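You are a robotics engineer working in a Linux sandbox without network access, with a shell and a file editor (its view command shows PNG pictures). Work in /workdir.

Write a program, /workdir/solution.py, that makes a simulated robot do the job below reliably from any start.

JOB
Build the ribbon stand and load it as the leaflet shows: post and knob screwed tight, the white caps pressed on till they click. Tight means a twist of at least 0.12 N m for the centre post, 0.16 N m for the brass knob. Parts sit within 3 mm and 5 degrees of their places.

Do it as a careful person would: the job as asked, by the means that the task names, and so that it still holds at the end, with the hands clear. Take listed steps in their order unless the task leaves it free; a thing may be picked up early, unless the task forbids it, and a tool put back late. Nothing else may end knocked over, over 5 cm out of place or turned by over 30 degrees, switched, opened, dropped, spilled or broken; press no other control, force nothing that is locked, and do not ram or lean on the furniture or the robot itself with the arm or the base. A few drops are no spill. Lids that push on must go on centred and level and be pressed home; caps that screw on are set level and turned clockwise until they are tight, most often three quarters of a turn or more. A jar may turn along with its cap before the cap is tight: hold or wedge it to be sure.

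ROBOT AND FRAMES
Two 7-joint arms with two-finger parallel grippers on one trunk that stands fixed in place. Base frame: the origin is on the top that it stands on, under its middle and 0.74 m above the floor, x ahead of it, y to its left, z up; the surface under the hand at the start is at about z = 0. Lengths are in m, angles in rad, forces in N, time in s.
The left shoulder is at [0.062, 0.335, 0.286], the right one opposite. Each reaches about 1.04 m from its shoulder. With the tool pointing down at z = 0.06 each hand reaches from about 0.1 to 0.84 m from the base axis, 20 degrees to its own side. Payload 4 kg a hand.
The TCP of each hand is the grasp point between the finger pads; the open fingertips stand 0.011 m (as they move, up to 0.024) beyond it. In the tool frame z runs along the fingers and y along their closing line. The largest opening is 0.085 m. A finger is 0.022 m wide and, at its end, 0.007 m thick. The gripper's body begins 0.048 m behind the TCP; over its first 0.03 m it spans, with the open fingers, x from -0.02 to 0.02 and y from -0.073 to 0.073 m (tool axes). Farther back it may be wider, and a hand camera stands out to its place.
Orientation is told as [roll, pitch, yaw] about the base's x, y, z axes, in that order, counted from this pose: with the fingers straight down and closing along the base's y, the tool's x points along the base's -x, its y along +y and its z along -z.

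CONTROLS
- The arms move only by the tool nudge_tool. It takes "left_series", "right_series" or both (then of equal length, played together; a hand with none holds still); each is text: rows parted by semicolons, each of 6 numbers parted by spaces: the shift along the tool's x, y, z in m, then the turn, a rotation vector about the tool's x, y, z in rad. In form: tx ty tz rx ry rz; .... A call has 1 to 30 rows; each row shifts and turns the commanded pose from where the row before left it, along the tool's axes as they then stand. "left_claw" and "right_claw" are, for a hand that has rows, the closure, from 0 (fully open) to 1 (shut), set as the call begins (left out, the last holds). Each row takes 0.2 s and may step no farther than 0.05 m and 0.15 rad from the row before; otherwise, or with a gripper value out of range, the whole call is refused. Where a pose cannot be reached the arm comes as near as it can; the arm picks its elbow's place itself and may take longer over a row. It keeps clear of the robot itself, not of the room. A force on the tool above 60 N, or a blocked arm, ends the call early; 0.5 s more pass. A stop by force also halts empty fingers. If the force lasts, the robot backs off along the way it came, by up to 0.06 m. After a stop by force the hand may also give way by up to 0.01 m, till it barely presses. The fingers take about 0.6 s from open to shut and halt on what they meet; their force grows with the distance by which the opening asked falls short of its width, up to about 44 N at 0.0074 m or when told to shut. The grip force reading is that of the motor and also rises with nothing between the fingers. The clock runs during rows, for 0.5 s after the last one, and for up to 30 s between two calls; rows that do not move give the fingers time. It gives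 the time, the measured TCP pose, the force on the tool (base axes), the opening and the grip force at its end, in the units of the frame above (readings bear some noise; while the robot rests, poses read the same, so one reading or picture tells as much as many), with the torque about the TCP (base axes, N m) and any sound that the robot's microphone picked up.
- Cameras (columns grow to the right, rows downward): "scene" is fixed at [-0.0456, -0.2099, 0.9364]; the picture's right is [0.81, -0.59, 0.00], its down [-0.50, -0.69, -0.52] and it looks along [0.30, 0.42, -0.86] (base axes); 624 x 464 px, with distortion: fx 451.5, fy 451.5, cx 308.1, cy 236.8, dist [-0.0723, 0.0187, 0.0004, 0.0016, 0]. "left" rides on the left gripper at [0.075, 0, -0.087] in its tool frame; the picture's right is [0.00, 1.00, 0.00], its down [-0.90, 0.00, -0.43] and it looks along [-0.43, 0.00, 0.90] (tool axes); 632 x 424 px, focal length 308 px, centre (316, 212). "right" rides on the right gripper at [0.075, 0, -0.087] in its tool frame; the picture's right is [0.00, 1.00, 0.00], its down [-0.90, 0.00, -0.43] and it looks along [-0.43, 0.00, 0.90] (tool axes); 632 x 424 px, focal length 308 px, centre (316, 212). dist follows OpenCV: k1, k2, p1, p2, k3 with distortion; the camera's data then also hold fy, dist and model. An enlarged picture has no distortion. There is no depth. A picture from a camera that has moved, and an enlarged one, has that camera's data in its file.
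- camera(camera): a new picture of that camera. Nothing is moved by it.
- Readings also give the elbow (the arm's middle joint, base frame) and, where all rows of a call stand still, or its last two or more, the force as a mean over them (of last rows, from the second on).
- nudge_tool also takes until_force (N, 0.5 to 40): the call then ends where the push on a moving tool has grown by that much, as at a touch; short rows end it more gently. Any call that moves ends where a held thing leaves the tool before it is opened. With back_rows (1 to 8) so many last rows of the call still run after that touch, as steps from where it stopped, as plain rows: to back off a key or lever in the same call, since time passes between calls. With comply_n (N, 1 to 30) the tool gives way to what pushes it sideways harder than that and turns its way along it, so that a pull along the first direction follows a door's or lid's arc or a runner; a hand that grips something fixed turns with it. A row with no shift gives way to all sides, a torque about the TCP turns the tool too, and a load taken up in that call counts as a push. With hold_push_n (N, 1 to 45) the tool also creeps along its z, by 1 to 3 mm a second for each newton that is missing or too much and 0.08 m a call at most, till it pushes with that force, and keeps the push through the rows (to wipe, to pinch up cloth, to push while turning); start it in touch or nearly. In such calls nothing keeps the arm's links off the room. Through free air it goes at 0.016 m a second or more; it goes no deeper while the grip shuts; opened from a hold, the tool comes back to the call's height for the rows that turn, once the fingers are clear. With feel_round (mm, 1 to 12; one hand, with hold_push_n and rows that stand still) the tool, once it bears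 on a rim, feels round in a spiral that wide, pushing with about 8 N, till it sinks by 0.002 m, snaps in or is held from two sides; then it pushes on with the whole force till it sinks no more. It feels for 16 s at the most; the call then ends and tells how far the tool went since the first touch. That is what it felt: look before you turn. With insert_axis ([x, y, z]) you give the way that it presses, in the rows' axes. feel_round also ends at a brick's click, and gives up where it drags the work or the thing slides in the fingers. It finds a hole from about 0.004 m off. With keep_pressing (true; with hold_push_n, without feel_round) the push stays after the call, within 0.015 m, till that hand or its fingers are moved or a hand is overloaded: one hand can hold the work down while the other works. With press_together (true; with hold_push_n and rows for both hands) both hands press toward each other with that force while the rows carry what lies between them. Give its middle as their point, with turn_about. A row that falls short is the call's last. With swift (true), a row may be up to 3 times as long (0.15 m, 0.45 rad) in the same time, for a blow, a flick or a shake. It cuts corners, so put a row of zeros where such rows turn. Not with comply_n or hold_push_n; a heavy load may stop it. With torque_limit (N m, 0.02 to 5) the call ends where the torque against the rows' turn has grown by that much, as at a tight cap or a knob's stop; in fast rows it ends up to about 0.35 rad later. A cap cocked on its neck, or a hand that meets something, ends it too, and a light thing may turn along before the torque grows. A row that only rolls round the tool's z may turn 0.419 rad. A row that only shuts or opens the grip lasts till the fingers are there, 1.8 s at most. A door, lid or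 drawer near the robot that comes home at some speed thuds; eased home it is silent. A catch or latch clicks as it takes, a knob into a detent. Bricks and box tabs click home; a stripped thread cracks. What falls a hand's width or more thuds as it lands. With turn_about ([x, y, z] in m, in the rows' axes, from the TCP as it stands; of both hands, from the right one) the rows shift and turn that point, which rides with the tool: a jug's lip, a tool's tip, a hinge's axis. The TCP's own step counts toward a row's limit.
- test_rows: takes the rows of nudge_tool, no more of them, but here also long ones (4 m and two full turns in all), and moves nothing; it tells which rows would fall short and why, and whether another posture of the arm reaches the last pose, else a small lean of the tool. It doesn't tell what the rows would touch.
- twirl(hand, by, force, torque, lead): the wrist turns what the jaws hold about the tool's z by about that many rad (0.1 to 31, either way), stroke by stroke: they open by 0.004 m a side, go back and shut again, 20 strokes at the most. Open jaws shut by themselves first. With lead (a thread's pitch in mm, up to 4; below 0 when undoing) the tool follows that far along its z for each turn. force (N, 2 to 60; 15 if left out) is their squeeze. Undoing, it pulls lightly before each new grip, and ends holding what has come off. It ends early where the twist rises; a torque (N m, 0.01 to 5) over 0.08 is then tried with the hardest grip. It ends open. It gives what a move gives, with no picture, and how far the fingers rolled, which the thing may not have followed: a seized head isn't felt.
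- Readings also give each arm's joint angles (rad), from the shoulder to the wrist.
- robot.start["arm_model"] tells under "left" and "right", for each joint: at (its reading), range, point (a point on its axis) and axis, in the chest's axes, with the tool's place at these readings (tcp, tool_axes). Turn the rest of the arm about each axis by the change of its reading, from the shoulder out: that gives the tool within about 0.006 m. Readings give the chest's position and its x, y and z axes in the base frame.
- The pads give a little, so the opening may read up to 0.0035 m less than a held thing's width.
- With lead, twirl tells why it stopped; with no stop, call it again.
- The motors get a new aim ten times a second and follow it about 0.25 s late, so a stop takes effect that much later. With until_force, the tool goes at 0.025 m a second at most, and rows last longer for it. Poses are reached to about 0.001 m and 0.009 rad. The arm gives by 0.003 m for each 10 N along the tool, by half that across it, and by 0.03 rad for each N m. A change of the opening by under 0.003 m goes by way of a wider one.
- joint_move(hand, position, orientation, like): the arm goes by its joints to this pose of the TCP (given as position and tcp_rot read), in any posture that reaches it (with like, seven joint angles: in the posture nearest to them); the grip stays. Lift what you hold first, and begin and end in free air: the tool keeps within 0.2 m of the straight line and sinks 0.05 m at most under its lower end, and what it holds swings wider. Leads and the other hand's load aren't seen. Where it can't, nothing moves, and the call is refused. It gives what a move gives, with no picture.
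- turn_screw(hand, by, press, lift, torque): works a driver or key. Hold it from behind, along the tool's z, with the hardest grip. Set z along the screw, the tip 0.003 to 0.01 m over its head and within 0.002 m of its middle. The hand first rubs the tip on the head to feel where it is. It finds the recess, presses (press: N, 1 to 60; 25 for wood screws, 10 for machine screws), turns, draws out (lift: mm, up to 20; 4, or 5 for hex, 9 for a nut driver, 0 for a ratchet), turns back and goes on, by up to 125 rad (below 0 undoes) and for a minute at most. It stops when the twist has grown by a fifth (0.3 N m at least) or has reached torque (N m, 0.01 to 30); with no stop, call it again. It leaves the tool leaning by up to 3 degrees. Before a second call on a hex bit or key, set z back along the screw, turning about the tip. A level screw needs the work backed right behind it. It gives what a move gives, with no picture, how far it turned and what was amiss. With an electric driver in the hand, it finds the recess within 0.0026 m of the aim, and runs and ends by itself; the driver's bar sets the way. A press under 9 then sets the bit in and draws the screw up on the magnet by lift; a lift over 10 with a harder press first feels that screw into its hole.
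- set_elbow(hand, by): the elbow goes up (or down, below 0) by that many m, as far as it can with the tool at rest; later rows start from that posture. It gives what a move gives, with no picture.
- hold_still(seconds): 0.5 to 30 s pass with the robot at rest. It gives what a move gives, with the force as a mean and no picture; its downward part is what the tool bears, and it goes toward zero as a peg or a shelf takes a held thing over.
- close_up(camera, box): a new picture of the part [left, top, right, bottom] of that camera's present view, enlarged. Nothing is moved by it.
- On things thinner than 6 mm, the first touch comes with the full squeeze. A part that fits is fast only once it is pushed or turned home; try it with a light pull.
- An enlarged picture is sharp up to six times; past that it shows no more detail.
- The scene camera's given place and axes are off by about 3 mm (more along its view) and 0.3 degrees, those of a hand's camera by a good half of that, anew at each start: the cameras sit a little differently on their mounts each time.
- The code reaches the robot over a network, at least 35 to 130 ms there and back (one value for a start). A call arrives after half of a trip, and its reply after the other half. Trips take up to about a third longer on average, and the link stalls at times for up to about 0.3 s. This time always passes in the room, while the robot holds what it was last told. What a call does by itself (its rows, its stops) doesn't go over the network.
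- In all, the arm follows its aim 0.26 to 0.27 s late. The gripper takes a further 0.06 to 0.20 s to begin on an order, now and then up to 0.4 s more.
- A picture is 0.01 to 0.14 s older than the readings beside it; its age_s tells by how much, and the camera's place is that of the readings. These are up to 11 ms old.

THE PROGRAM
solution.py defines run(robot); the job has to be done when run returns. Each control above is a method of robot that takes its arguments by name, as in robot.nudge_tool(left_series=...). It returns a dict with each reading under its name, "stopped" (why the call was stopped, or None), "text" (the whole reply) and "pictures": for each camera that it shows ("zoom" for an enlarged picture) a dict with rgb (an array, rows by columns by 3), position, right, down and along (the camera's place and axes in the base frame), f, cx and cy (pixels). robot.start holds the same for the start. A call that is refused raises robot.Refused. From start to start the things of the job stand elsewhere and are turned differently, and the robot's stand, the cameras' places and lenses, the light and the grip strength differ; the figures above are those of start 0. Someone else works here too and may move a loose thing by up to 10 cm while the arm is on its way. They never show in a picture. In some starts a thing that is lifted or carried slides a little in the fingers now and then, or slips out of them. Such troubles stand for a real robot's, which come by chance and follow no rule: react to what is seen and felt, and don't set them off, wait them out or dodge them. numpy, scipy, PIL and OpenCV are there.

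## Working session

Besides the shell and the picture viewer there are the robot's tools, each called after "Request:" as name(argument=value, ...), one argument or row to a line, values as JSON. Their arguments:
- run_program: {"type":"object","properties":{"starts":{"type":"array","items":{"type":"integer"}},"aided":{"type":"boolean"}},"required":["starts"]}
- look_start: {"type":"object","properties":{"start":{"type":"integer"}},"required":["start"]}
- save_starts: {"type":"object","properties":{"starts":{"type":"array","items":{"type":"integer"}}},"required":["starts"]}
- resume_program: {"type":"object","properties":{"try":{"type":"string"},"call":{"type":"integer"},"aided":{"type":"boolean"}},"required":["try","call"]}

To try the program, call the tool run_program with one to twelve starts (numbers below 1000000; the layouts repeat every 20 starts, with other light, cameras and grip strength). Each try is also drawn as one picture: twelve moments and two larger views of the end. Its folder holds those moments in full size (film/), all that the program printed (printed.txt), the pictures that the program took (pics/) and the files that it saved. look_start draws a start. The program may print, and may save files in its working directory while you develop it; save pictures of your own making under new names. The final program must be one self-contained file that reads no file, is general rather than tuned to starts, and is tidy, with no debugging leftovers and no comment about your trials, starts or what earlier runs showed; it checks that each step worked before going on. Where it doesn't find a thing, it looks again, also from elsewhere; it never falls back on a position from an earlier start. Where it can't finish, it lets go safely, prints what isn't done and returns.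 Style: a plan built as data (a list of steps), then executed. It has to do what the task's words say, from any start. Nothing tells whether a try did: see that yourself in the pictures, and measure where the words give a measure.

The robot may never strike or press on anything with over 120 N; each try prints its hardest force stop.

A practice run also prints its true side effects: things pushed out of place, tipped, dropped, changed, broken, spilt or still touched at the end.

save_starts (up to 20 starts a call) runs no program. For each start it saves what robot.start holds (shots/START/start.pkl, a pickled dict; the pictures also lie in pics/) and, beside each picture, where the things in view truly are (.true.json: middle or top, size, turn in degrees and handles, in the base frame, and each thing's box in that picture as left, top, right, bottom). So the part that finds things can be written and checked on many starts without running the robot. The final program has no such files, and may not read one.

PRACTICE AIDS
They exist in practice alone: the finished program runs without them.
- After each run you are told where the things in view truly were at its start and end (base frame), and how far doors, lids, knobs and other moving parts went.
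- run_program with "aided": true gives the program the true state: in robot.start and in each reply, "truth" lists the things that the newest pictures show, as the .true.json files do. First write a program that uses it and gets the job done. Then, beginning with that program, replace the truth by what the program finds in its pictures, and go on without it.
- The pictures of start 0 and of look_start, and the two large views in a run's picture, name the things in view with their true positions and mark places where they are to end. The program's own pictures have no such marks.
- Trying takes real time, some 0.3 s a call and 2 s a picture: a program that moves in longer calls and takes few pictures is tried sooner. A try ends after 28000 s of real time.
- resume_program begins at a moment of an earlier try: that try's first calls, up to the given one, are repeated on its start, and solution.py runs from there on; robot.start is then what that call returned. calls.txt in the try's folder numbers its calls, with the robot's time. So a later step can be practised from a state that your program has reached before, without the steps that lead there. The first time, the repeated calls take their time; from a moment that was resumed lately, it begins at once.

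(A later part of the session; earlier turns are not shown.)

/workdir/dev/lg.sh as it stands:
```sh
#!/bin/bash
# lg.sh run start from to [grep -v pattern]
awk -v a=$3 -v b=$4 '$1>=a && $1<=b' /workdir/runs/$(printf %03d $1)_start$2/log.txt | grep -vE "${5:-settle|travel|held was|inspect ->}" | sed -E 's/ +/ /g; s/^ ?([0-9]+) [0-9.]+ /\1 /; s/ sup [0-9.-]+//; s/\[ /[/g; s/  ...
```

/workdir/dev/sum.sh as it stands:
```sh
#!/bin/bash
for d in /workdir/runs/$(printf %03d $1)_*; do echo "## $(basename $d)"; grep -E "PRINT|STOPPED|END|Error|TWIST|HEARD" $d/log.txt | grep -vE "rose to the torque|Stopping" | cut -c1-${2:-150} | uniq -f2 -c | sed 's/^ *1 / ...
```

Request:
run_program(
  starts=[2,3,8,14,15,17,18,19],
  aided=true,
)

```text
start 2: the program ran to its end; ended at 1588 s after 838 calls; force stops 0; side effects: none; picture: runs/024_start2/film.png
truly, at the start (base frame, m): stand peg middle [0.42, 0.27, 0.076], turned -90.0 degrees; stand peg middle [0.42, 0.22, 0.076], turned -90.0 degrees; stand peg middle [0.42, 0.17, 0.076], turned -90.0 degrees; ribbon spool middle [0.349, -0.201, 0.02], turned -80.0 degrees; ribbon spool middle [0.54, -0.275, 0.013], turned -141.0 degrees; ribbon spool middle [0.213, -0.492, 0.013], turned -156.0 degrees; tape roll middle [0.278, -0.317, 0.02], turned -3.0 degrees; tape roll middle [0.405, -0.36, 0.02], turned -25.0 degrees; tape roll middle [0.427, -0.212, 0.02], turned -52.0 degrees; twine bobbin middle [0.309, -0.474, 0.013], turned -40.0 degrees; twine bobbin middle [0.205, -0.314, 0.02], turned -167.0 degrees; twine bobbin middle [0.133, -0.26, 0.013], turned 158.0 degrees; top plate middle [0.289, 0.232, 0.027], turned -80.0 degrees; centre post middle [0.42, 0.115, 0.066], turned -90.0 degrees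; peg cap middle [0.2, 0.0, 0.017], turned -89.0 degrees; peg cap middle [0.208, 0.113, 0.017], turned 88.0 degrees
truly, at the end (base frame, m): stand peg middle [0.371, -0.05, 0.076], turned -31.0 degrees; stand peg middle [0.287, -0.001, 0.076], turned -77.0 degrees; stand peg middle [0.286, -0.099, 0.076], turned -93.0 degrees; ribbon spool middle [0.372, -0.05, 0.046], turned -80.0 degrees; ribbon spool middle [0.37, -0.05, 0.072], turned -67.0 degrees; ribbon spool middle [0.37, -0.05, 0.098], turned -154.0 degrees; tape roll middle [0.287, -0.001, 0.046], turned 57.0 degrees; tape roll middle [0.287, 0.0, 0.072], turned -175.0 degrees; tape roll middle [0.286, -0.001, 0.098], turned -7.0 degrees; twine bobbin middle [0.286, -0.098, 0.046], turned 171.0 degrees; twine bobbin middle [0.286, -0.1, 0.072], turned 44.0 degrees; twine bobbin middle [0.286, -0.099, 0.098], turned 176.0 degrees; top plate middle [0.328, -0.05, 0.121], turned -90.0 degrees; centre post middle [0.315, -0.05, 0.086], turned -89.0 degrees; peg cap middle [0.287, -0.001, 0.138], turned -105.0 degrees; peg cap middle [0.286, -0.099, 0.138], turned 118.0 degrees
The ribbon stand is built and loaded.

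start 3: the program ran to its end; ended at 1843 s after 1013 calls; force stops 0; side effects: none; picture: runs/024_start3/film.png
truly, at the start (base frame, m): stand peg middle [0.42, 0.27, 0.076], turned -90.0 degrees; stand peg middle [0.42, 0.22, 0.076], turned -90.0 degrees; stand peg middle [0.42, 0.17, 0.076], turned -90.0 degrees; ribbon spool middle [0.254, -0.495, 0.013], turned -21.0 degrees; ribbon spool middle [0.405, -0.423, 0.02], turned -23.0 degrees; ribbon spool middle [0.431, -0.22, 0.02], turned -31.0 degrees; tape roll middle [0.137, -0.145, 0.013], turned 127.0 degrees; tape roll middle [0.178, -0.034, 0.017], turned -174.0 degrees; tape roll middle [0.316, -0.303, 0.02], turned -35.0 degrees; twine bobbin middle [0.437, -0.326, 0.02], turned -174.0 degrees; twine bobbin middle [0.345, -0.197, 0.02], turned -65.0 degrees; twine bobbin middle [0.588, -0.299, 0.013], turned 100.0 degrees; top plate middle [0.289, 0.232, 0.027], turned -80.0 degrees; centre post middle [0.42, 0.115, 0.066], turned -90.0 degrees; peg cap middle [0.318, 0.081, 0.017], turned 2.0 degrees; peg cap middle [0.53, 0.248, 0.01], turned -103.0 degrees
truly, at the end (base frame, m): stand peg middle [0.37, -0.05, 0.076], turned -45.0 degrees; stand peg middle [0.287, -0.002, 0.076], turned -77.0 degrees; stand peg middle [0.286, -0.099, 0.076], turned -76.0 degrees; ribbon spool middle [0.371, -0.05, 0.046], turned -52.0 degrees; ribbon spool middle [0.371, -0.051, 0.072], turned -23.0 degrees; ribbon spool middle [0.37, -0.051, 0.098], turned -76.0 degrees; tape roll middle [0.286, -0.002, 0.046], turned 96.0 degrees; tape roll middle [0.286, -0.002, 0.072], turned -12.0 degrees; tape roll middle [0.286, -0.001, 0.098], turned 24.0 degrees; twine bobbin middle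 [0.285, -0.099, 0.046], turned -123.0 degrees; twine bobbin middle [0.286, -0.099, 0.072], turned -140.0 degrees; twine bobbin middle [0.286, -0.098, 0.098], turned -170.0 degrees; top plate middle [0.329, -0.051, 0.121], turned -91.0 degrees; centre post middle [0.314, -0.05, 0.086], turned -87.0 degrees; peg cap middle [0.286, -0.099, 0.138], turned 36.0 degrees; peg cap middle [0.287, -0.001, 0.138], turned -106.0 degrees
The ribbon stand is built and loaded.

start 8: the program ran to its end; ended at 1664 s after 844 calls; force stops 0; side effects: none; picture: runs/024_start8/film.png
truly, at the start (base frame, m): stand peg middle [0.42, 0.47, 0.076], turned -90.0 degrees; stand peg middle [0.42, 0.42, 0.076], turned -90.0 degrees; stand peg middle [0.42, 0.37, 0.076], turned -90.0 degrees; ribbon spool middle [0.504, -0.222, 0.013], turned 106.0 degrees; ribbon spool middle [0.174, 0.004, 0.017], turned -61.0 degrees; ribbon spool middle [0.37, -0.269, 0.013], turned 99.0 degrees; tape roll middle [0.168, 0.218, 0.013], turned 91.0 degrees; tape roll middle [0.263, 0.006, 0.02], turned -44.0 degrees; twine bobbin middle [0.445, 0.1, 0.02], turned 12.0 degrees; twine bobbin middle [0.205, -0.079, 0.02], turned -117.0 degrees; twine bobbin middle [0.286, -0.109, 0.02], turned -20.0 degrees; top plate middle [0.289, 0.432, 0.027], turned -80.0 degrees; centre post middle [0.42, 0.315, 0.066], turned -90.0 degrees; peg cap middle [0.559, 0.502, 0.01], turned 64.0 degrees; peg cap middle [0.212, 0.33, 0.017], turned 30.0 degrees; peg cap middle [0.185, 0.094, 0.013], turned 151.0 degrees
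truly, at the end (base frame, m): stand peg middle [0.287, 0.199, 0.076], turned -180.0 degrees; ribbon spool middle [0.372, 0.15, 0.046], turned -30.0 degrees; ribbon spool middle [0.372, 0.149, 0.072], turned -91.0 degrees; ribbon spool middle [0.371, 0.15, 0.098], turned 8.0 degrees; tape roll middle [0.287, 0.199, 0.046], turned -138.0 degrees; tape roll middle [0.287, 0.198, 0.072], turned 76.0 degrees; tape roll middle [0.287, 0.199, 0.098], turned 1.0 degrees; twine bobbin middle [0.287, 0.102, 0.046], turned 12.0 degrees; twine bobbin middle [0.287, 0.102, 0.072], turned -113.0 degrees; twine bobbin middle [0.287, 0.102, 0.098], turned 76.0 degrees; top plate middle [0.33, 0.15, 0.121], turned -91.0 degrees; centre post middle [0.315, 0.15, 0.086], turned -117.0 degrees; peg cap middle [0.287, 0.102, 0.138], turned 79.0 degrees; peg cap middle [0.288, 0.199, 0.138], turned 0.0 degrees; peg cap middle [0.371, 0.15, 0.138], turned 154.0 degrees; brass knob middle [0.315, 0.15, 0.137], turned 132.0 degrees
The ribbon stand is built and loaded.

start 14: the program ran to its end; ended at 1934 s after 948 calls; force stops 0; side effects: none; picture: runs/024_start14/film.png
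truly, at the start (base frame, m): stand peg middle [0.42, 0.57, 0.076], turned -90.0 degrees; stand peg middle [0.42, 0.52, 0.076], turned -90.0 degrees; stand peg middle [0.42, 0.47, 0.076], turned -90.0 degrees; ribbon spool middle [0.577, -0.139, 0.013], turned 79.0 degrees; ribbon spool middle [0.44, 0.112, 0.02], turned 105.0 degrees; ribbon spool middle [0.228, 0.075, 0.02], turned -95.0 degrees; tape roll middle [0.235, -0.116, 0.02], turned -29.0 degrees; tape roll middle [0.305, -0.007, 0.02], turned -117.0 degrees; tape roll middle [0.223, -0.037, 0.02], turned 148.0 degrees; twine bobbin middle [0.18, 0.18, 0.017], turned -16.0 degrees; twine bobbin middle [0.122, -0.01, 0.013], turned 161.0 degrees; twine bobbin middle [0.538, 0.004, 0.013], turned -126.0 degrees; top plate middle [0.289, 0.532, 0.027], turned -80.0 degrees; centre post middle [0.42, 0.415, 0.066], turned -90.0 degrees; peg cap middle [0.269, 0.414, 0.017], turned -15.0 degrees; peg cap middle [0.138, 0.379, 0.01], turned -54.0 degrees
truly, at the end (base frame, m): stand peg middle [0.371, 0.25, 0.076], turned -147.0 degrees; ribbon spool middle [0.372, 0.25, 0.046], turned 34.0 degrees; ribbon spool middle [0.371, 0.251, 0.072], turned 75.0 degrees; ribbon spool middle [0.371, 0.252, 0.098], turned -96.0 degrees; tape roll middle [0.287, 0.3, 0.046], turned 76.0 degrees; tape roll middle [0.287, 0.299, 0.072], turned 18.0 degrees; tape roll middle [0.287, 0.299, 0.098], turned 104.0 degrees; twine bobbin middle [0.286, 0.201, 0.046], turned -76.0 degrees; twine bobbin middle [0.287, 0.202, 0.072], turned 117.0 degrees; twine bobbin middle [0.287, 0.201, 0.098], turned -127.0 degrees; top plate middle [0.329, 0.25, 0.121], turned -90.0 degrees; centre post middle [0.315, 0.25, 0.086],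 turned -120.0 degrees; peg cap middle [0.328, 0.191, 0.043], turned -45.0 degrees; peg cap middle [0.287, 0.299, 0.138], turned 6.0 degrees; peg cap middle [0.287, 0.202, 0.138], turned 41.0 degrees; brass knob middle [0.315, 0.25, 0.137], turned -92.0 degrees
Stopping, as the white cap could not be mounted. Not mounted: white cap.

start 15: the program ran to its end; ended at 1945 s after 953 calls; force stops 0; side effects: none; picture: runs/024_start15/film.png
truly, at the start (base frame, m): stand peg middle [0.42, 0.37, 0.076], turned -90.0 degrees; stand peg middle [0.42, 0.32, 0.076], turned -90.0 degrees; stand peg middle [0.42, 0.27, 0.076], turned -90.0 degrees; ribbon spool middle [0.413, -0.13, 0.02], turned -81.0 degrees; ribbon spool middle [0.414, -0.312, 0.02], turned -168.0 degrees; ribbon spool middle [0.487, -0.234, 0.017], turned -108.0 degrees; tape roll middle [0.313, -0.152, 0.02], turned -60.0 degrees; tape roll middle [0.277, -0.386, 0.013], turned 142.0 degrees; twine bobbin middle [0.066, -0.15, 0.013], turned 66.0 degrees; twine bobbin middle [0.176, 0.081, 0.017], turned -154.0 degrees; twine bobbin middle [0.232, -0.095, 0.02], turned 72.0 degrees; top plate middle [0.289, 0.332, 0.027], turned -80.0 degrees; centre post middle [0.42, 0.215, 0.066], turned -90.0 degrees; peg cap middle [0.391, 0.482, 0.01], turned 141.0 degrees; peg cap middle [0.198, 0.217, 0.017], turned 81.0 degrees; peg cap middle [0.109, 0.161, 0.01], turned -145.0 degrees
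truly, at the end (base frame, m): stand peg middle [0.287, 0.098, 0.076], turned -180.0 degrees; stand peg middle [0.287, 0.002, 0.076], turned -109.0 degrees; ribbon spool middle [0.371, 0.05, 0.046], turned -81.0 degrees; ribbon spool middle [0.372, 0.05, 0.072], turned 162.0 degrees; ribbon spool middle [0.372, 0.05, 0.098], turned -108.0 degrees; tape roll middle [0.287, 0.098, 0.046], turned -151.0 degrees; tape roll middle [0.287, 0.098, 0.072], turned -59.0 degrees; tape roll middle [0.287, 0.098, 0.098], turned 142.0 degrees; twine bobbin middle [0.286, 0.002, 0.046], turned 22.0 degrees; twine bobbin middle [0.287, 0.001, 0.072], turned 144.0 degrees; twine bobbin middle [0.286, 0.001, 0.098], turned 87.0 degrees; top plate middle [0.328, 0.05, 0.121], turned -91.0 degrees; centre post middle [0.315, 0.05, 0.086], turned -89.0 degrees; peg cap middle [0.371, 0.05, 0.138], turned 146.0 degrees; peg cap middle [0.286, 0.002, 0.138], turned 112.0 degrees; peg cap middle [0.287, 0.098, 0.138], turned -145.0 degrees
The ribbon stand is built and loaded.

start 17: the program ran to its end; ended at 1655 s after 831 calls; force stops 0; side effects: none; picture: runs/024_start17/film.png
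truly, at the start (base frame, m): stand peg middle [0.42, 0.57, 0.076], turned -90.0 degrees; stand peg middle [0.42, 0.52, 0.076], turned -90.0 degrees; stand peg middle [0.42, 0.47, 0.076], turned -90.0 degrees; ribbon spool middle [0.321, -0.033, 0.02], turned -157.0 degrees; ribbon spool middle [0.53, -0.075, 0.013], turned -148.0 degrees; ribbon spool middle [0.297, 0.101, 0.02], turned -14.0 degrees; tape roll middle [0.282, -0.12, 0.02], turned 123.0 degrees; tape roll middle [0.141, 0.121, 0.013], turned -90.0 degrees; tape roll middle [0.457, 0.147, 0.02], turned 179.0 degrees; twine bobbin middle [0.453, 0.075, 0.02], turned 79.0 degrees; twine bobbin middle [0.207, 0.011, 0.02], turned -130.0 degrees; twine bobbin middle [0.123, -0.041, 0.013], turned -27.0 degrees; top plate middle [0.289, 0.532, 0.027], turned -80.0 degrees; centre post middle [0.42, 0.415, 0.066], turned -90.0 degrees; peg cap middle [0.153, 0.343, 0.01], turned 10.0 degrees; peg cap middle [0.173, 0.228, 0.01], turned 130.0 degrees
truly, at the end (base frame, m): stand peg middle [0.287, 0.299, 0.076], turned -56.0 degrees; stand peg middle [0.286, 0.202, 0.076], turned -135.0 degrees; ribbon spool middle [0.371, 0.25, 0.046], turned -173.0 degrees; ribbon spool middle [0.371, 0.251, 0.072], turned 92.0 degrees; ribbon spool middle [0.371, 0.25, 0.098], turned 16.0 degrees; tape roll middle [0.287, 0.3, 0.046], turned -146.0 degrees; tape roll middle [0.287, 0.3, 0.072], turned 0.0 degrees; tape roll middle [0.287, 0.299, 0.098], turned 149.0 degrees; twine bobbin middle [0.287, 0.202, 0.046], turned 79.0 degrees; twine bobbin middle [0.287, 0.202, 0.072], turned -114.0 degrees; twine bobbin middle [0.287, 0.202, 0.098], turned 20.0 degrees; top plate middle [0.329, 0.25, 0.121], turned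 -92.0 degrees; centre post middle [0.315, 0.251, 0.086], turned -119.0 degrees; peg cap middle [0.286, 0.202, 0.138], turned 24.0 degrees; peg cap middle [0.371, 0.25, 0.138], turned 131.0 degrees; peg cap middle [0.288, 0.299, 0.138], turned 169.0 degrees
The ribbon stand is built and loaded.

start 18: the program ran to its end; ended at 1666 s after 835 calls; force stops 0; side effects: none; picture: runs/024_start18/film.png
truly, at the start (base frame, m): stand peg middle [0.42, 0.57, 0.076], turned -90.0 degrees; stand peg middle [0.42, 0.52, 0.076], turned -90.0 degrees; stand peg middle [0.42, 0.47, 0.076], turned -90.0 degrees; ribbon spool middle [0.259, -0.006, 0.02], turned 119.0 degrees; ribbon spool middle [0.433, -0.179, 0.013], turned 77.0 degrees; ribbon spool middle [0.378, 0.105, 0.02], turned -87.0 degrees; tape roll middle [0.152, -0.094, 0.013], turned -122.0 degrees; tape roll middle [0.056, 0.108, 0.013], turned -135.0 degrees; tape roll middle [0.454, 0.306, 0.02], turned -14.0 degrees; twine bobbin middle [0.334, -0.116, 0.02], turned -67.0 degrees; top plate middle [0.289, 0.532, 0.027], turned -80.0 degrees; centre post middle [0.42, 0.415, 0.066], turned -90.0 degrees; peg cap middle [0.447, 0.224, 0.017], turned 43.0 degrees; peg cap middle [0.444, 0.672, 0.01], turned 8.0 degrees; brass knob middle [0.301, 0.648, 0.012], turned 49.0 degrees; peg block middle [0.42, 0.492, 0.02], turned -90.0 degrees
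truly, at the end (base frame, m): stand peg middle [0.287, 0.299, 0.076], turned -59.0 degrees; stand peg middle [0.288, 0.202, 0.076], turned -151.0 degrees; ribbon spool middle [0.372, 0.251, 0.046], turned 89.0 degrees; ribbon spool middle [0.371, 0.25, 0.072], turned 46.0 degrees; ribbon spool middle [0.371, 0.25, 0.098], turned -87.0 degrees; tape roll middle [0.287, 0.299, 0.046], turned -2.0 degrees; tape roll middle [0.288, 0.299, 0.072], turned -60.0 degrees; tape roll middle [0.287, 0.299, 0.098], turned -59.0 degrees; twine bobbin middle [0.287, 0.201, 0.046], turned 174.0 degrees; twine bobbin middle [0.287, 0.202, 0.072], turned 160.0 degrees; twine bobbin middle [0.288, 0.202, 0.098], turned -67.0 degrees; top plate middle [0.329, 0.251, 0.121], turned -88.0 degrees; peg cap middle [0.289, 0.201, 0.138], turned 17.0 degrees; peg cap middle [0.371, 0.252, 0.138], turned 108.0 degrees; peg cap middle [0.286, 0.298, 0.138], turned 9.0 degrees; brass knob middle [0.315, 0.25, 0.137], turned 32.0 degrees
The ribbon stand is built and loaded.

start 19: the program ran to its end; ended at 1902 s after 1018 calls; force stops 0; side effects: none; picture: runs/024_start19/film.png
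truly, at the start (base frame, m): stand peg middle [0.42, 0.57, 0.076], turned -90.0 degrees; stand peg middle [0.42, 0.52, 0.076], turned -90.0 degrees; stand peg middle [0.42, 0.47, 0.076], turned -90.0 degrees; ribbon spool middle [0.175, 0.072, 0.017], turned -164.0 degrees; ribbon spool middle [0.416, -0.076, 0.02], turned -90.0 degrees; ribbon spool middle [0.242, -0.1, 0.02], turned -38.0 degrees; tape roll middle [0.343, 0.082, 0.02], turned 26.0 degrees; tape roll middle [0.171, 0.322, 0.016], turned 1.0 degrees; tape roll middle [0.474, -0.18, 0.013], turned 140.0 degrees; twine bobbin middle [0.457, 0.046, 0.02], turned 58.0 degrees; twine bobbin middle [0.33, -0.093, 0.02], turned 139.0 degrees; twine bobbin middle [0.507, -0.09, 0.013], turned 98.0 degrees; top plate middle [0.289, 0.532, 0.027], turned -80.0 degrees; centre post middle [0.42, 0.415, 0.066], turned -90.0 degrees; peg cap middle [0.515, 0.345, 0.01], turned 42.0 degrees; peg cap middle [0.498, 0.276, 0.01], turned 178.0 degrees
truly, at the end (base frame, m): ribbon spool middle [0.372, 0.249, 0.046], turned -165.0 degrees; ribbon spool middle [0.371, 0.25, 0.072], turned -90.0 degrees; ribbon spool middle [0.371, 0.249, 0.098], turned -38.0 degrees; tape roll middle [0.286, 0.299, 0.046], turned 55.0 degrees; tape roll middle [0.287, 0.298, 0.072], turned 53.0 degrees; tape roll middle [0.287, 0.298, 0.098], turned 141.0 degrees; twine bobbin middle [0.287, 0.201, 0.046], turned 59.0 degrees; twine bobbin middle [0.287, 0.201, 0.072], turned 169.0 degrees; twine bobbin middle [0.286, 0.201, 0.098], turned 113.0 degrees; top plate middle [0.328, 0.249, 0.121], turned -92.0 degrees; centre post middle [0.315, 0.25, 0.086], turned -89.0 degrees; peg cap middle [0.287, 0.299, 0.138], turned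 -59.0 degrees; peg cap middle [0.37, 0.248, 0.138], turned -87.0 degrees; peg cap middle [0.285, 0.202, 0.138], turned 64.0 degrees; brass knob middle [0.315, 0.25, 0.137], turned 141.0 degrees; pink t-shirt middle [0.339, -0.325, 0.035], its own corners (two of the hem, then the upper outer ends) [[0.258, -0.321, 0.002], [0.334, -0.302, 0.001], [0.355, -0.423, 0.001], [0.278, -0.252, 0.003]], the middle of its top edge [0.431, -0.378, 0.002], 17% lying open
The ribbon stand is built and loaded.
```

```bash
cd /workdir; cp -r src src_v24; dev/sum.sh 24 110 | grep -v "HEARD snap"
```

```text
## 024_start14
   126  341.4 TWIST left [-0.61  1.14 -1.73  2.33  1.15  1.38  3.06]
   127  391.9 TWIST left [-0.54  0.56 -1.13  2.33  0.81  0.73  0.99]
   128  404.1 TWIST left [-0.57  0.61 -1.21  2.34  0.87  0.78  1.24]
   129  405.8 TWIST left [-0.84  0.51 -1.54  2.2   0.61  1.02  1.46]
   130  407.4 TWIST left [-0.8   0.34 -1.35  2.2   0.42  0.92  1.7 ]
   676 1305.4 TWIST left [-0.7   0.96 -1.8   2.26  0.97  1.35  3.05]
   677 1364.8 TWIST left [-0.7   0.98 -1.8   2.25  0.97  1.36  3.06]
   678 1418.8 TWIST left [-0.76  0.56 -1.45  2.26  0.71  0.94  1.85]
   679 1420.1 TWIST left [-0.89  0.52 -1.62  2.17  0.6   1.07  1.94]
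   680 1421.7 TWIST left [-0.89  0.34 -1.45  2.17  0.42  0.96  2.19]
   726 1521.7 HEARD thud
   741 1545.0  the white cap is not seen in its place.
   749 1554.8 PRINT no grasp
   749 1554.8  the hands cannot get at the white cap.
   835 1695.7 PRINT no grasp
   835 1695.7  the hands cannot get at the white cap.
   847 1721.4 PRINT no grasp
   847 1721.4  the hands cannot get at the white cap.
   859 1745.2 PRINT no grasp
   859 1745.2  the hands cannot get at the white cap.
   871 1767.3 PRINT no grasp
   871 1767.3  the hands cannot get at the white cap.
   883 1791.6 PRINT no grasp
   883 1791.6  the hands cannot get at the white cap.
   895 1816.0 PRINT no grasp
   895 1816.0  the hands cannot get at the white cap.
   907 1838.6 PRINT no grasp
   907 1838.6  the hands cannot get at the white cap.
   919 1864.0 PRINT no grasp
   919 1864.0  the hands cannot get at the white cap.
   931 1888.9 PRINT no grasp
   931 1888.9  the hands cannot get at the white cap.
   943 1912.1 PRINT no grasp
   943 1912.1  the hands cannot get at the white cap.
   948 1934.2 END cpu 156 real 2083 mem 253
## 024_start15
   226  622.8 TWIST left [ 0.06  0.85 -1.24  2.    0.96  1.04  3.02]
   948 1933.1 PRINT The ribbon stand is built and loaded.
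   953 1944.9 END cpu 97 real 2011 mem 255
## 024_start17
   119  304.8 TWIST left [-0.62  1.11 -1.71  2.34  1.14  1.34  3.06]
   121  366.6 TWIST left [-0.55  0.56 -1.14  2.33  0.8   0.73  1.19]
   122  368.2 TWIST left [-0.84  0.44 -1.48  2.19  0.53  0.98  1.44]
   123  369.8 TWIST left [-0.78  0.29 -1.28  2.19  0.35  0.9   1.66]
   703 1343.2 TWIST left [-0.71  0.95 -1.79  2.26  0.96  1.33  3.05]
   704 1404.0 TWIST left [-0.62  1.18 -1.95  2.25  1.03  1.58  3.06]
   705 1456.7 TWIST left [-0.75  0.47 -1.35  2.26  0.6   0.86  1.09]
   706 1457.9 TWIST left [-0.92  0.42 -1.53  2.17  0.49  1.    1.2 ]
   707 1459.5 TWIST left [-0.88  0.26 -1.34  2.17  0.3   0.92  1.45]
   827 1646.5 PRINT The ribbon stand is built and loaded.
   831 1655.0 END cpu 65 real 1758 mem 242
## 024_start18
   122  311.1 TWIST left [-0.63  1.08 -1.69  2.33  1.13  1.31  3.06]
   123  361.6 TWIST left [-0.54  0.55 -1.13  2.34  0.8   0.72  1.17]
   124  370.9 TWIST left [-0.62  0.77 -1.39  2.32  1.    0.95  2.42]
   125  372.6 TWIST left [-0.81  0.68 -1.67  2.18  0.75  1.16  2.61]
   126  373.5 TWIST left [-0.8   0.7  -1.68  2.18  0.76  1.18  2.6 ]
   127  374.4 TWIST left [-0.8   0.71 -1.69  2.18  0.77  1.19  2.59]
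   128  375.2 TWIST left [-0.8   0.72 -1.7   2.18  0.77  1.2   2.58]
   129  376.1 TWIST left [-0.79  0.73 -1.7   2.18  0.78  1.21  2.56]
   130  377.0 TWIST left [-0.79  0.74 -1.71  2.18  0.79  1.22  2.55]
   131  377.9 TWIST left [-0.79  0.75 -1.72  2.18  0.79  1.22  2.54]
   294  657.1  the blue tape is no longer where it was seen.
   691 1331.8 TWIST left [-0.63  1.14 -1.93  2.25  1.02  1.55  3.06]
   692 1392.1 TWIST left [-0.61  1.17 -1.94  2.24  1.02  1.58  3.06]
   693 1445.7 TWIST left [-0.74  0.68 -1.52  2.24  0.79  1.05  1.71]
   694 1446.9 TWIST left [-0.84  0.64 -1.67  2.15  0.68  1.18  1.8 ]
   695 1448.8 TWIST left [-0.86  0.38 -1.45  2.15  0.44  1.    2.12]
   696 1450.2 TWIST left [-0.79  0.25 -1.26  2.16  0.28  0.94  2.33]
   831 1657.2 PRINT The ribbon stand is built and loaded.
   835 1666.0 END cpu 67 real 1903 mem 255
## 024_start19
   120  283.5 TWIST left [-0.64  0.92 -1.55  2.33  1.08  1.12  3.06]
   123  347.2 TWIST left [-0.8   0.31 -1.31  2.2   0.38  0.9   1.7 ]
   415  802.1 STOPPED joint_move stopped (left hand): the held thing left the tool; the commanded pose is now th
   415  802.1  the yellow tape slipped out of the fingers.
   669 1158.1 STOPPED joint_move stopped (left hand): the held thing left the tool; the commanded pose is now th
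   669 1158.1  the brass knob slipped out of the fingers.
   951 1799.9  the white cap is no longer where it was seen.
  1014 1892.9 PRINT The ribbon stand is built and loaded.
  1018 1901.5 END cpu 94 real 2046 mem 250
## 024_start2
   117  288.8 TWIST left [ 0.34  0.9  -1.12  1.74  0.91  1.1   2.97]
   499  925.3  the cream bobbin is no longer where it was seen.
   698 1279.8 TWIST right [ 1.75  0.82  1.53  2.   -0.88  1.25 -3.06]
   699 1341.0 TWIST right [ 1.76  0.84  1.54  1.99 -0.89  1.26 -3.06]
   773 1494.6  a finger met something beside the white cap.
   833 1578.1 PRINT The ribbon stand is built and loaded.
   838 1587.6 END cpu 69 real 1864 mem 252
## 024_start3
   118  296.1 TWIST left [ 0.34  0.9  -1.12  1.74  0.91  1.1   2.97]
   244  539.0 STOPPED joint_move stopped (left hand): the held thing left the tool; the commanded pose is now th
   244  539.0  the green bobbin slipped out of the fingers.
   483  867.2  a finger met something beside the orange bobbin.
   848 1474.5 TWIST right [ 1.72  0.7   1.4   2.   -0.78  1.14 -3.06]
   849 1535.5 TWIST right [ 1.73  0.71  1.4   2.   -0.79  1.12 -3.06]
   851 1591.5 TWIST right [ 1.68  0.46  1.17  1.93 -0.48  1.06 -2.36]
   897 1678.0  a finger met something beside the white cap.
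  1008 1833.3 PRINT The ribbon stand is built and loaded.
  1013 1843.2 END cpu 71 real 2216 mem 254
## 024_start8
   121  318.9 TWIST left [-0.26  0.81 -1.35  2.2   0.99  1.    3.02]
   124  383.2 TWIST left [-0.27  0.38 -1.11  2.07  0.41  0.94  1.77]
   377  784.4 STOPPED joint_move stopped (left hand): the held thing left the tool; the commanded pose is now th
   377  784.4  the orange bobbin slipped out of the fingers.
   839 1653.6 PRINT The ribbon stand is built and loaded.
   844 1663.7 END cpu 67 real 1857 mem 252
```

View /workdir/runs/024_start18/film.png

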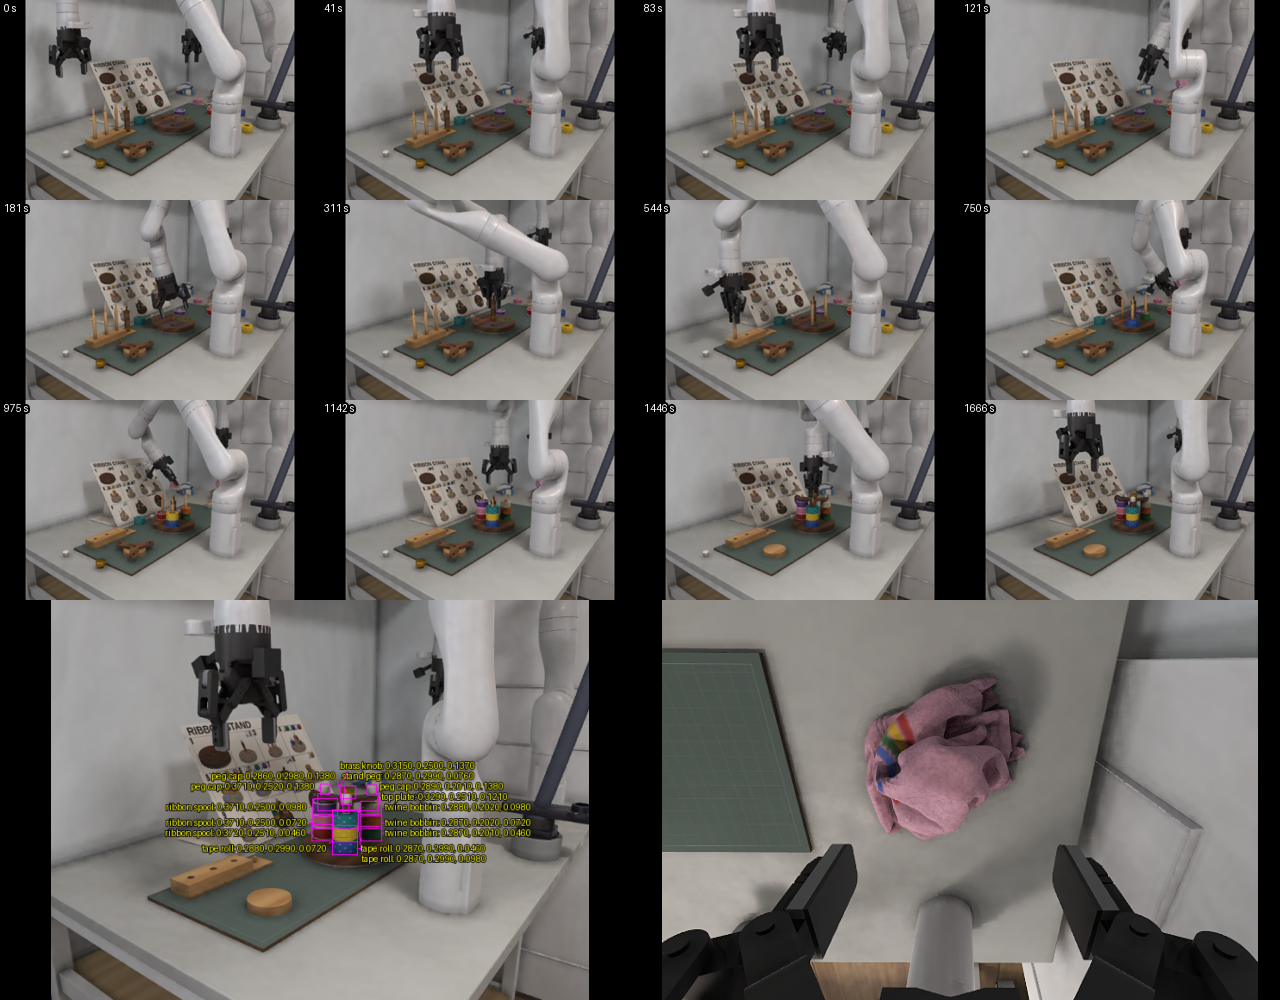

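```bash
cd /workdir; dev/lg.sh 24 14 692 742 "held was|BASE" | cut -c1-150; echo; for s in 2 15 18 19; do grep -B6 -A2 -m1 TWIRL runs/024_start$s/log.txt | grep -E "travel" | cut -c1-100;  grep TWIRL runs/024_start$s/log.txt | sed "s/{.*'torque'//; s/, 'lead.*}//" | cut -c1-100; done; sed -n 124,133p runs/024_start18/calls.txt | cut -c1-150
```

```text
693 fit 152 inspect<g KNOB [0.3143 0.2503 0.1372] ax[0.014 0. 1.] share 0.50 d [-0.2 -0.1 0.2] 
693 fit 153 inspect<g KNOB [0.3143 0.2503 0.1372] ax[0.013 0.001 1.] share 0.50 d [-0. -0. 0.] 
693 inspect -> [0.3143 0.2503 0.1372] ax[0.013 0.001 1.] clarity 0.92
693 === ('click_on', 'white', 'cap', 'green', 0.106, 0.095, 0.0, 0.0) cpu 52 real 1625
694 travel l [0.3493 0.4573 0.0978] h2.77 l-0.00 q3 -0.0 q7 -2.4 err [-0.4 -0.1 -0.2]
699 travel l [0.3586 0.397 0.0978] h-2.46 l-0.00 q3 0.0 q7 2.7 err [-0.4 0.1 -0.2]
701 fit 154 inspect<g CAP [0.2687 0.4141 0.0162] ax[-0.004 -0.009 1.] share 0.59 d [0.3 0.2 0.1] true-fit [0.3 -0.1 0.8]
701 fit 155 inspect<g CAP [0.2687 0.4141 0.0162] ax[-0.004 -0.009 1.] share 0.59 d [-0. 0. -0.] true-fit [0.3 -0.1 0.8]
701 inspect -> [0.2687 0.4141 0.0162] ax[-0.004 -0.009 1.] clarity 1.13
701 grasp left cost 1.93 [0.2665 0.4195 0.0353] h1.94 l-0.35 held [0.0011 0. 0.02] slant -0.36 put None
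702 fingers 0.031 -> 0.0314 0.0 N F[0.4 -0.6 -0.2] [0.3586 0.397 0.0978]
705 travel l [0.2664 0.4192 0.0665] h1.94 l-0.35 q3 0.0 q7 -0.4 err [-0.1 -0.3 0.2]
705 travel l [0.2664 0.4192 0.0665] h1.94 l-0.35 q3 0.0 q7 -0.4 err [-0.1 -0.3 0.2]
707 fit 156 pick_up<fetch CAP [0.2689 0.4138 0.0162] ax[-0.004 -0.009 1.] share 0.55 d [0.3 -0.3 0.] true-fit [0.1 0.2 0.8]
708 lower [0.0283 5. 0.004] -> False [0.2651 0.4191 0.0375] F[-0.7 -1. -0.7] foot None
709 settle err [-0. -0.3 0.2] rot [3. -1. 1.]
710 fingers 0.000 -> 0.0195 36.5 N F[0.5 -0.2 -0.9] [0.2664 0.4192 0.0354]
715 travel l [0.287 0.2077 0.1877] h1.42 l-0.36 q3 -0.1 q7 -1.1 err [-0.4 0.1 0.]
721 fit 159 check_grip<g CAP [0.2863 0.2017 0.169] ax[-0.002 0.01 1.] share 0.34 d [-0.1 -0.2 0.1] true-fit [-0.3 0.3 1.]
721 fit 160 <genexpr><check_grip CAP [0.2863 0.2015 0.1689] ax[-0. 0.019 1.] share 0.36 d [0.7 4.7 1.] true-fit [-0.3 0.5 1.1]
721 fit 161 <genexpr><check_grip CAP [0.286 0.2 0.1679] ax[-0. 0.018 1.] share 0.35 d [0.4 3.2 -0.1] true-fit [0. 2. 2.1]
721 held now [0.0011 -0. 0.02] ax[-0.343 -0. -0.939]
722 travel l [0.329 0.195 0.1874] h1.42 l-0.35 q3 0.0 q7 -1.2 err [0.1 -0.5 -0.3]
723 settle err [0.1 0.1 0.1] rot [1. -1. 2.]
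724 lower [0.0181 3.] -> False [0.3285 0.1962 0.1539] F[0.6 0.5 -0.7] foot [0.3276 0.1905 0.1252]
725 lower [0.008 6. 0.001] -> False [0.3286 0.1964 0.1454] F[-0.1 -0.5 -0.1] foot [0.3277 0.1907 0.1167]
726 HEARD thud
726 fingers 0.031 -> 0.0314 0.1 N F[-0.4 -0.1 -0.4] [0.3287 0.1964 0.1455]
728 fingers 0.000 -> 0.0000 28.9 N F[0. 0.1 0.] [0.329 0.1953 0.177]
730 travel l [0.3278 0.1904 0.1743] h-0.42 l-0.00 q3 -0.0 q7 -0.1 err [0.1 -0.3 -0.2]
730 travel l [0.3278 0.1904 0.1743] h-0.42 l-0.00 q3 -0.0 q7 -0.1 err [0.1 -0.3 -0.2]
731 lower [0.0078 5. 0.003] -> False [0.3271 0.1912 0.1667] F[-0.1 0.9 0.2] foot None
732 settle err [-0.3 0.3 0.] rot [-3. 3. -2.]
733 lower [0.018 14. 0.001] -> False [0.3273 0.1908 0.1473] F[-0.4 0.3 0.2] foot None
736 fingers 0.085 -> 0.0852 0.0 N F[-0.3 -0.4 -1.] [0.347 0.2579 0.2126]
736 travel l [0.347 0.2579 0.2126] h-0.41 l-0.00 q3 0.1 q7 0.2 err [-0. 0. 0.2]
739 travel l [0.2907 0.1297 0.2125] h-0.41 l-0.00 q3 -0.0 q7 -0.3 err [0.1 -0. 0.1]
741 fit 162 inspect<g CAP [0.3305 0.1885 0.1379] ax[0.075 0.085 0.994] share 0.13 d [2.6 -1.3 0.4] 
741 fit 163 inspect<g CAP [0.3304 0.189 0.1368] ax[0.087 0.09 0.992] share 0.15 d [-0.2 0.5 -1.1] 
741 inspect -> [0.3304 0.189 0.1368] ax[0.087 0.09 0.992] clarity 0.29
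741 PRINT Setback: the white cap is not seen in its place.

 114  220.4     travel l [ 0.3152 -0.0504  0.1819] h-0.88 l0.00 q3 -0.0 q7 -0.1 err [ 0.1 -0.   0. ]
 114  220.4     travel l [ 0.3152 -0.0504  0.1819] h-0.88 l0.00 q3 -0.0 q7 -0.1 err [ 0.1 -0.   0. ]
 117  288.8 TWIRL : 0.15 16.406 6 [0.3147, -0.0499, 0.1068] [-0.002, -0.009, -1.579]
 118  339.4 TWIRL : 0.15 8.308 5 [0.3147, -0.0496, 0.1053] [-0.004, 0.011, 0.321]
 119  351.0 TWIRL : 0.28 0.017 2 [0.3157, -0.0498, 0.105] [-0.002, 0.01, 0.108]
 698 1279.8 TWIRL : 0.21 17.802 6 [0.3151, -0.0501, 0.1581] [0.004, -0.01, -0.037]
 699 1341.0 TWIRL : 0.21 12.566 5 [0.3146, -0.0499, 0.1548] [-0.009, -0.015, -0.034]
 700 1394.1 TWIRL : 0.21 7.4 5 [0.3146, -0.0502, 0.1536] [0.002, 0.014, 2.618]
 223  553.5     travel l [0.316  0.0498 0.1816] h-0.78 l0.00 q3 0.0 q7 -0.0 err [ 0.6  0.1 -0.2]
 223  553.5     travel l [0.316  0.0498 0.1816] h-0.78 l0.00 q3 0.0 q7 -0.0 err [ 0.6  0.1 -0.2]
 226  622.8 TWIRL : 0.15 16.581 6 [0.315, 0.0492, 0.1068] [0.002, -0.005, -1.651]
 227  673.8 TWIRL : 0.15 8.116 5 [0.3156, 0.0502, 0.1049] [-0.005, 0.0, 0.386]
 228  685.8 TWIRL : 0.28 0.035 2 [0.3161, 0.05, 0.1048] [-0.002, -0.002, 0.117]
 776 1556.7 TWIRL : 0.21 15.882 6 [0.3151, 0.0498, 0.16] [0.007, -0.004, 0.463]
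 777 1618.1 TWIRL : 0.21 12.566 5 [0.3151, 0.0499, 0.1583] [-0.005, -0.007, 0.463]
 778 1682.3 TWIRL : 0.21 9.425 6 [0.3148, 0.0498, 0.1563] [-0.003, 0.01, -2.805]
 119  239.8     travel l [0.3147 0.2499 0.182 ] h-0.37 l0.00 q3 -0.0 q7 0.1 err [0.2 0.  0.4]
 119  239.8     travel l [0.3147 0.2499 0.182 ] h-0.37 l0.00 q3 -0.0 q7 0.1 err [0.2 0.  0.4]
 122  311.1 TWIRL : 0.15 16.93 6 [0.3152, 0.2499, 0.1067] [0.0, -0.007, -1.595]
 123  361.6 TWIRL : 0.15 7.854 5 [0.3151, 0.2499, 0.1043] [0.0, 0.002, 0.78]
 124  370.9 TWIRL : 0.28 1.501 2 [0.3174, 0.2488, 0.104] [-0.002, 0.002, -0.719]
 691 1331.8 TWIRL : 0.21 16.755 6 [0.3153, 0.2502, 0.1588] [-0.004, -0.01, -1.62]
 692 1392.1 TWIRL : 0.21 12.566 5 [0.3155, 0.2506, 0.1555] [-0.014, -0.009, -1.627]
 693 1445.7 TWIRL : 0.21 8.57 5 [0.3148, 0.2504, 0.1535] [0.002, 0.023, 0.18]
 117  213.6     travel l [0.3152 0.2496 0.1804] h-0.27 l0.00 q3 -0.1 q7 -0.0 err [ 0.5 -0.1 -0.5]
 117  213.6     travel l [0.3152 0.2496 0.1804] h-0.27 l0.00 q3 -0.1 q7 -0.0 err [ 0.5 -0.1 -0.5]
 120  283.5 TWIRL : 0.15 16.93 6 [0.315, 0.2499, 0.1054] [0.0, -0.003, -1.494]
 121  333.8 TWIRL : 0.15 7.854 5 [0.315, 0.2501, 0.1034] [-0.004, 0.004, 0.937]
 122  345.6 TWIRL : 0.28 0.017 2 [0.3151, 0.2505, 0.103] [0.0, 0.002, 0.7]
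 748 1341.7 TWIRL : 0.21 15.882 6 [0.3149, 0.2498, 0.1592] [0.005, -0.005, 1.286]
 749 1401.6 TWIRL : 0.21 12.566 5 [0.3155, 0.2487, 0.1573] [-0.002, 0.0, 1.288]
 750 1465.2 TWIRL : 0.21 9.442 6 [0.3147, 0.2496, 0.1556] [0.002, -0.012, -2.049]
124 370.9 s twirl
125 372.6 s nudge_tool
126 373.5 s joint_move
127 374.4 s joint_move
128 375.2 s joint_move
129 376.1 s joint_move
130 377.0 s joint_move
131 377.9 s joint_move
132 393.2 s joint_move
133 394.6 s nudge_tool
```

```bash
cd /workdir; dev/lg.sh 24 2 766 790 "held was|BASE" | cut -c1-150 | head -14; echo;  dev/lg.sh 24 3 474 500 "held was|BASE" | cut -c1-150 | head -16; echo; dev/lg.sh 24 3 890 900 "held was|BASE" | cut -c1-150
```

```text
766 lower [0.0176 3.] -> True [0.2888 -0.0058 0.1657] F[-0.3 0.1 0.] foot [0.2857 -0.0014 0.1302]
767 lower [0.008 6. 0.001] -> False [0.2897 -0.007 0.1584] F[1.2 -0.6 0.6] foot [0.2866 -0.0027 0.1229]
768 fingers 0.031 -> 0.0316 0.0 N F[-0.5 -0.3 -0.2] [0.2895 -0.0056 0.1575]
770 fingers 0.000 -> 0.0000 28.7 N F[0.2 0.6 -1.2] [0.2885 -0.006 0.187]
772 travel r [0.2868 -0.0025 0.1812] h0.89 l-0.01 q3 0.0 q7 -0.1 err [0.3 0.2 0.5]
772 travel r [0.2868 -0.0025 0.1812] h0.89 l-0.01 q3 0.0 q7 -0.1 err [0.3 0.2 0.5]
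773 lower [0.0085 5. 0.003] -> True [0.2877 -0.0027 0.1745] F[-0.7 -0.3 0.8] foot None
773 PRINT Setback: a finger met something beside the white cap.
775 fingers 0.011 -> 0.0114 0.1 N F[-0.6 0. 1.2] [0.2865 -0.0026 0.1743]
778 fingers 0.085 -> 0.0853 0.1 N F[0.7 0. -1.2] [0.2262 0.0338 0.2142]
778 travel r [0.2262 0.0338 0.2142] h0.89 l-0.00 q3 -0.0 q7 -0.3 err [0.3 -0. -0.2]
781 travel r [0.3351 -0.0555 0.2142] h0.89 l-0.00 q3 0.0 q7 0.1 err [0.6 -0.9 -0.2]
783 fit 178 inspect<g CAP [0.2864 -0.0029 0.1316] ax[0.104 0.183 0.978] share 0.30 d [-0.1 -0.2 -0.9] true-fit [1.6 -0.1 9.4]
783 fit 179 inspect<g CAP [0.2864 -0.0031 0.1318] ax[0.127 0.239 0.963] share 0.29 d [-0.1 -0.3 0.2] true-fit [1.6 0.1 9.2]

476 travel r [0.4087 -0.2273 0.1145] h1.27 l-0.00 q3 0.0 q7 1.0 err [0.5 0.3 -0.4]
478 fit 87 inspect<g BOBBIN [0.3442 -0.1973 0.0204] ax[0.005 0.001 1.] share 0.74 d [-0. 0.2 -0.8] true-fit [0.8 0.3 -0.4]
478 fit 88 inspect<g BOBBIN [0.3442 -0.1973 0.0204] ax[0.004 0.002 1.] share 0.74 d [-0. 0. -0.] true-fit [0.8 0.3 -0.4]
478 inspect -> [0.3442 -0.1973 0.0204] ax[0.004 0.002 1.] clarity 1.34
478 grasp right cost 1.05 [0.3448 -0.1944 0.0412] h1.39 l-0.20 held [0.0012 -0. 0.021] slant -0.20 put None
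479 fingers 0.054 -> 0.0545 0.1 N F[1. 0.6 -0.1] [0.4078 -0.2274 0.1147]
480 travel r [0.3449 -0.1942 0.0733] h1.39 l-0.20 q3 -0.0 q7 0.6 err [0.1 0.2 0.2]
480 travel r [0.3449 -0.1942 0.0733] h1.39 l-0.20 q3 -0.0 q7 0.6 err [0.1 0.2 0.2]
482 fit 89 pick_up<fetch BOBBIN [0.3445 -0.1973 0.0204] ax[0.004 0.002 1.] share 0.70 d [0.2 0.1 0.] true-fit [0.5 0.3 -0.4]
483 lower [0.0288 5. 0.004] -> True [0.3447 -0.1941 0.048] F[-0.8 0.1 0.] foot None
483 PRINT Setback: a finger met something beside the orange bobbin.
487 fingers 0.085 -> 0.0852 0.1 N F[0. -0.2 -0.3] [0.2734 -0.1951 0.1144]
487 travel r [0.2734 -0.1951 0.1144] h1.39 l-0.00 q3 0.0 q7 0.8 err [-0.2 -0.3 0.2]
490 travel r [0.4119 -0.2192 0.1139] h1.39 l-0.00 q3 -0.0 q7 1.1 err [0.6 0.4 -0.3]
492 fit 90 inspect<g BOBBIN [0.3442 -0.1974 0.0201] ax[0.003 0.001 1.] share 0.72 d [-0. -0.1 -0.3] true-fit [0.8 0.4 -0.1]
492 fit 91 inspect<g BOBBIN [0.3442 -0.1974 0.0201] ax[0.003 -0.002 1.] share 0.72 d [-0. 0. -0.] true-fit [0.8 0.4 -0.1]

890 lower [0.0172 3.] -> True [0.2847 -0.1075 0.1633] F[-0.4 0.3 0.] foot [0.2862 -0.0986 0.1296]
891 lower [0.008 6. 0.001] -> False [0.2838 -0.1082 0.156] F[0.2 -1.6 -0.4] foot [0.2853 -0.0994 0.1222]
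892 fingers 0.031 -> 0.0313 0.1 N F[0. 0.3 -1.1] [0.2834 -0.1072 0.1558]
894 fingers 0.000 -> 0.0001 30.5 N F[0. -0.7 0.6] [0.2837 -0.107 0.1826]
896 travel r [0.2852 -0.0991 0.1804] h0.87 l0.00 q3 -0.0 q7 0.1 err [-0.1 0.3 0.4]
896 travel r [0.2852 -0.0991 0.1804] h0.87 l0.00 q3 -0.0 q7 0.1 err [-0.1 0.3 0.4]
897 lower [0.0084 5. 0.003] -> True [0.2861 -0.0987 0.1749] F[0. -0.9 1.7] foot None
897 PRINT Setback: a finger met something beside the white cap.
899 fingers 0.011 -> 0.0106 0.0 N F[0.8 0.3 0.3] [0.286 -0.0987 0.1747]
```

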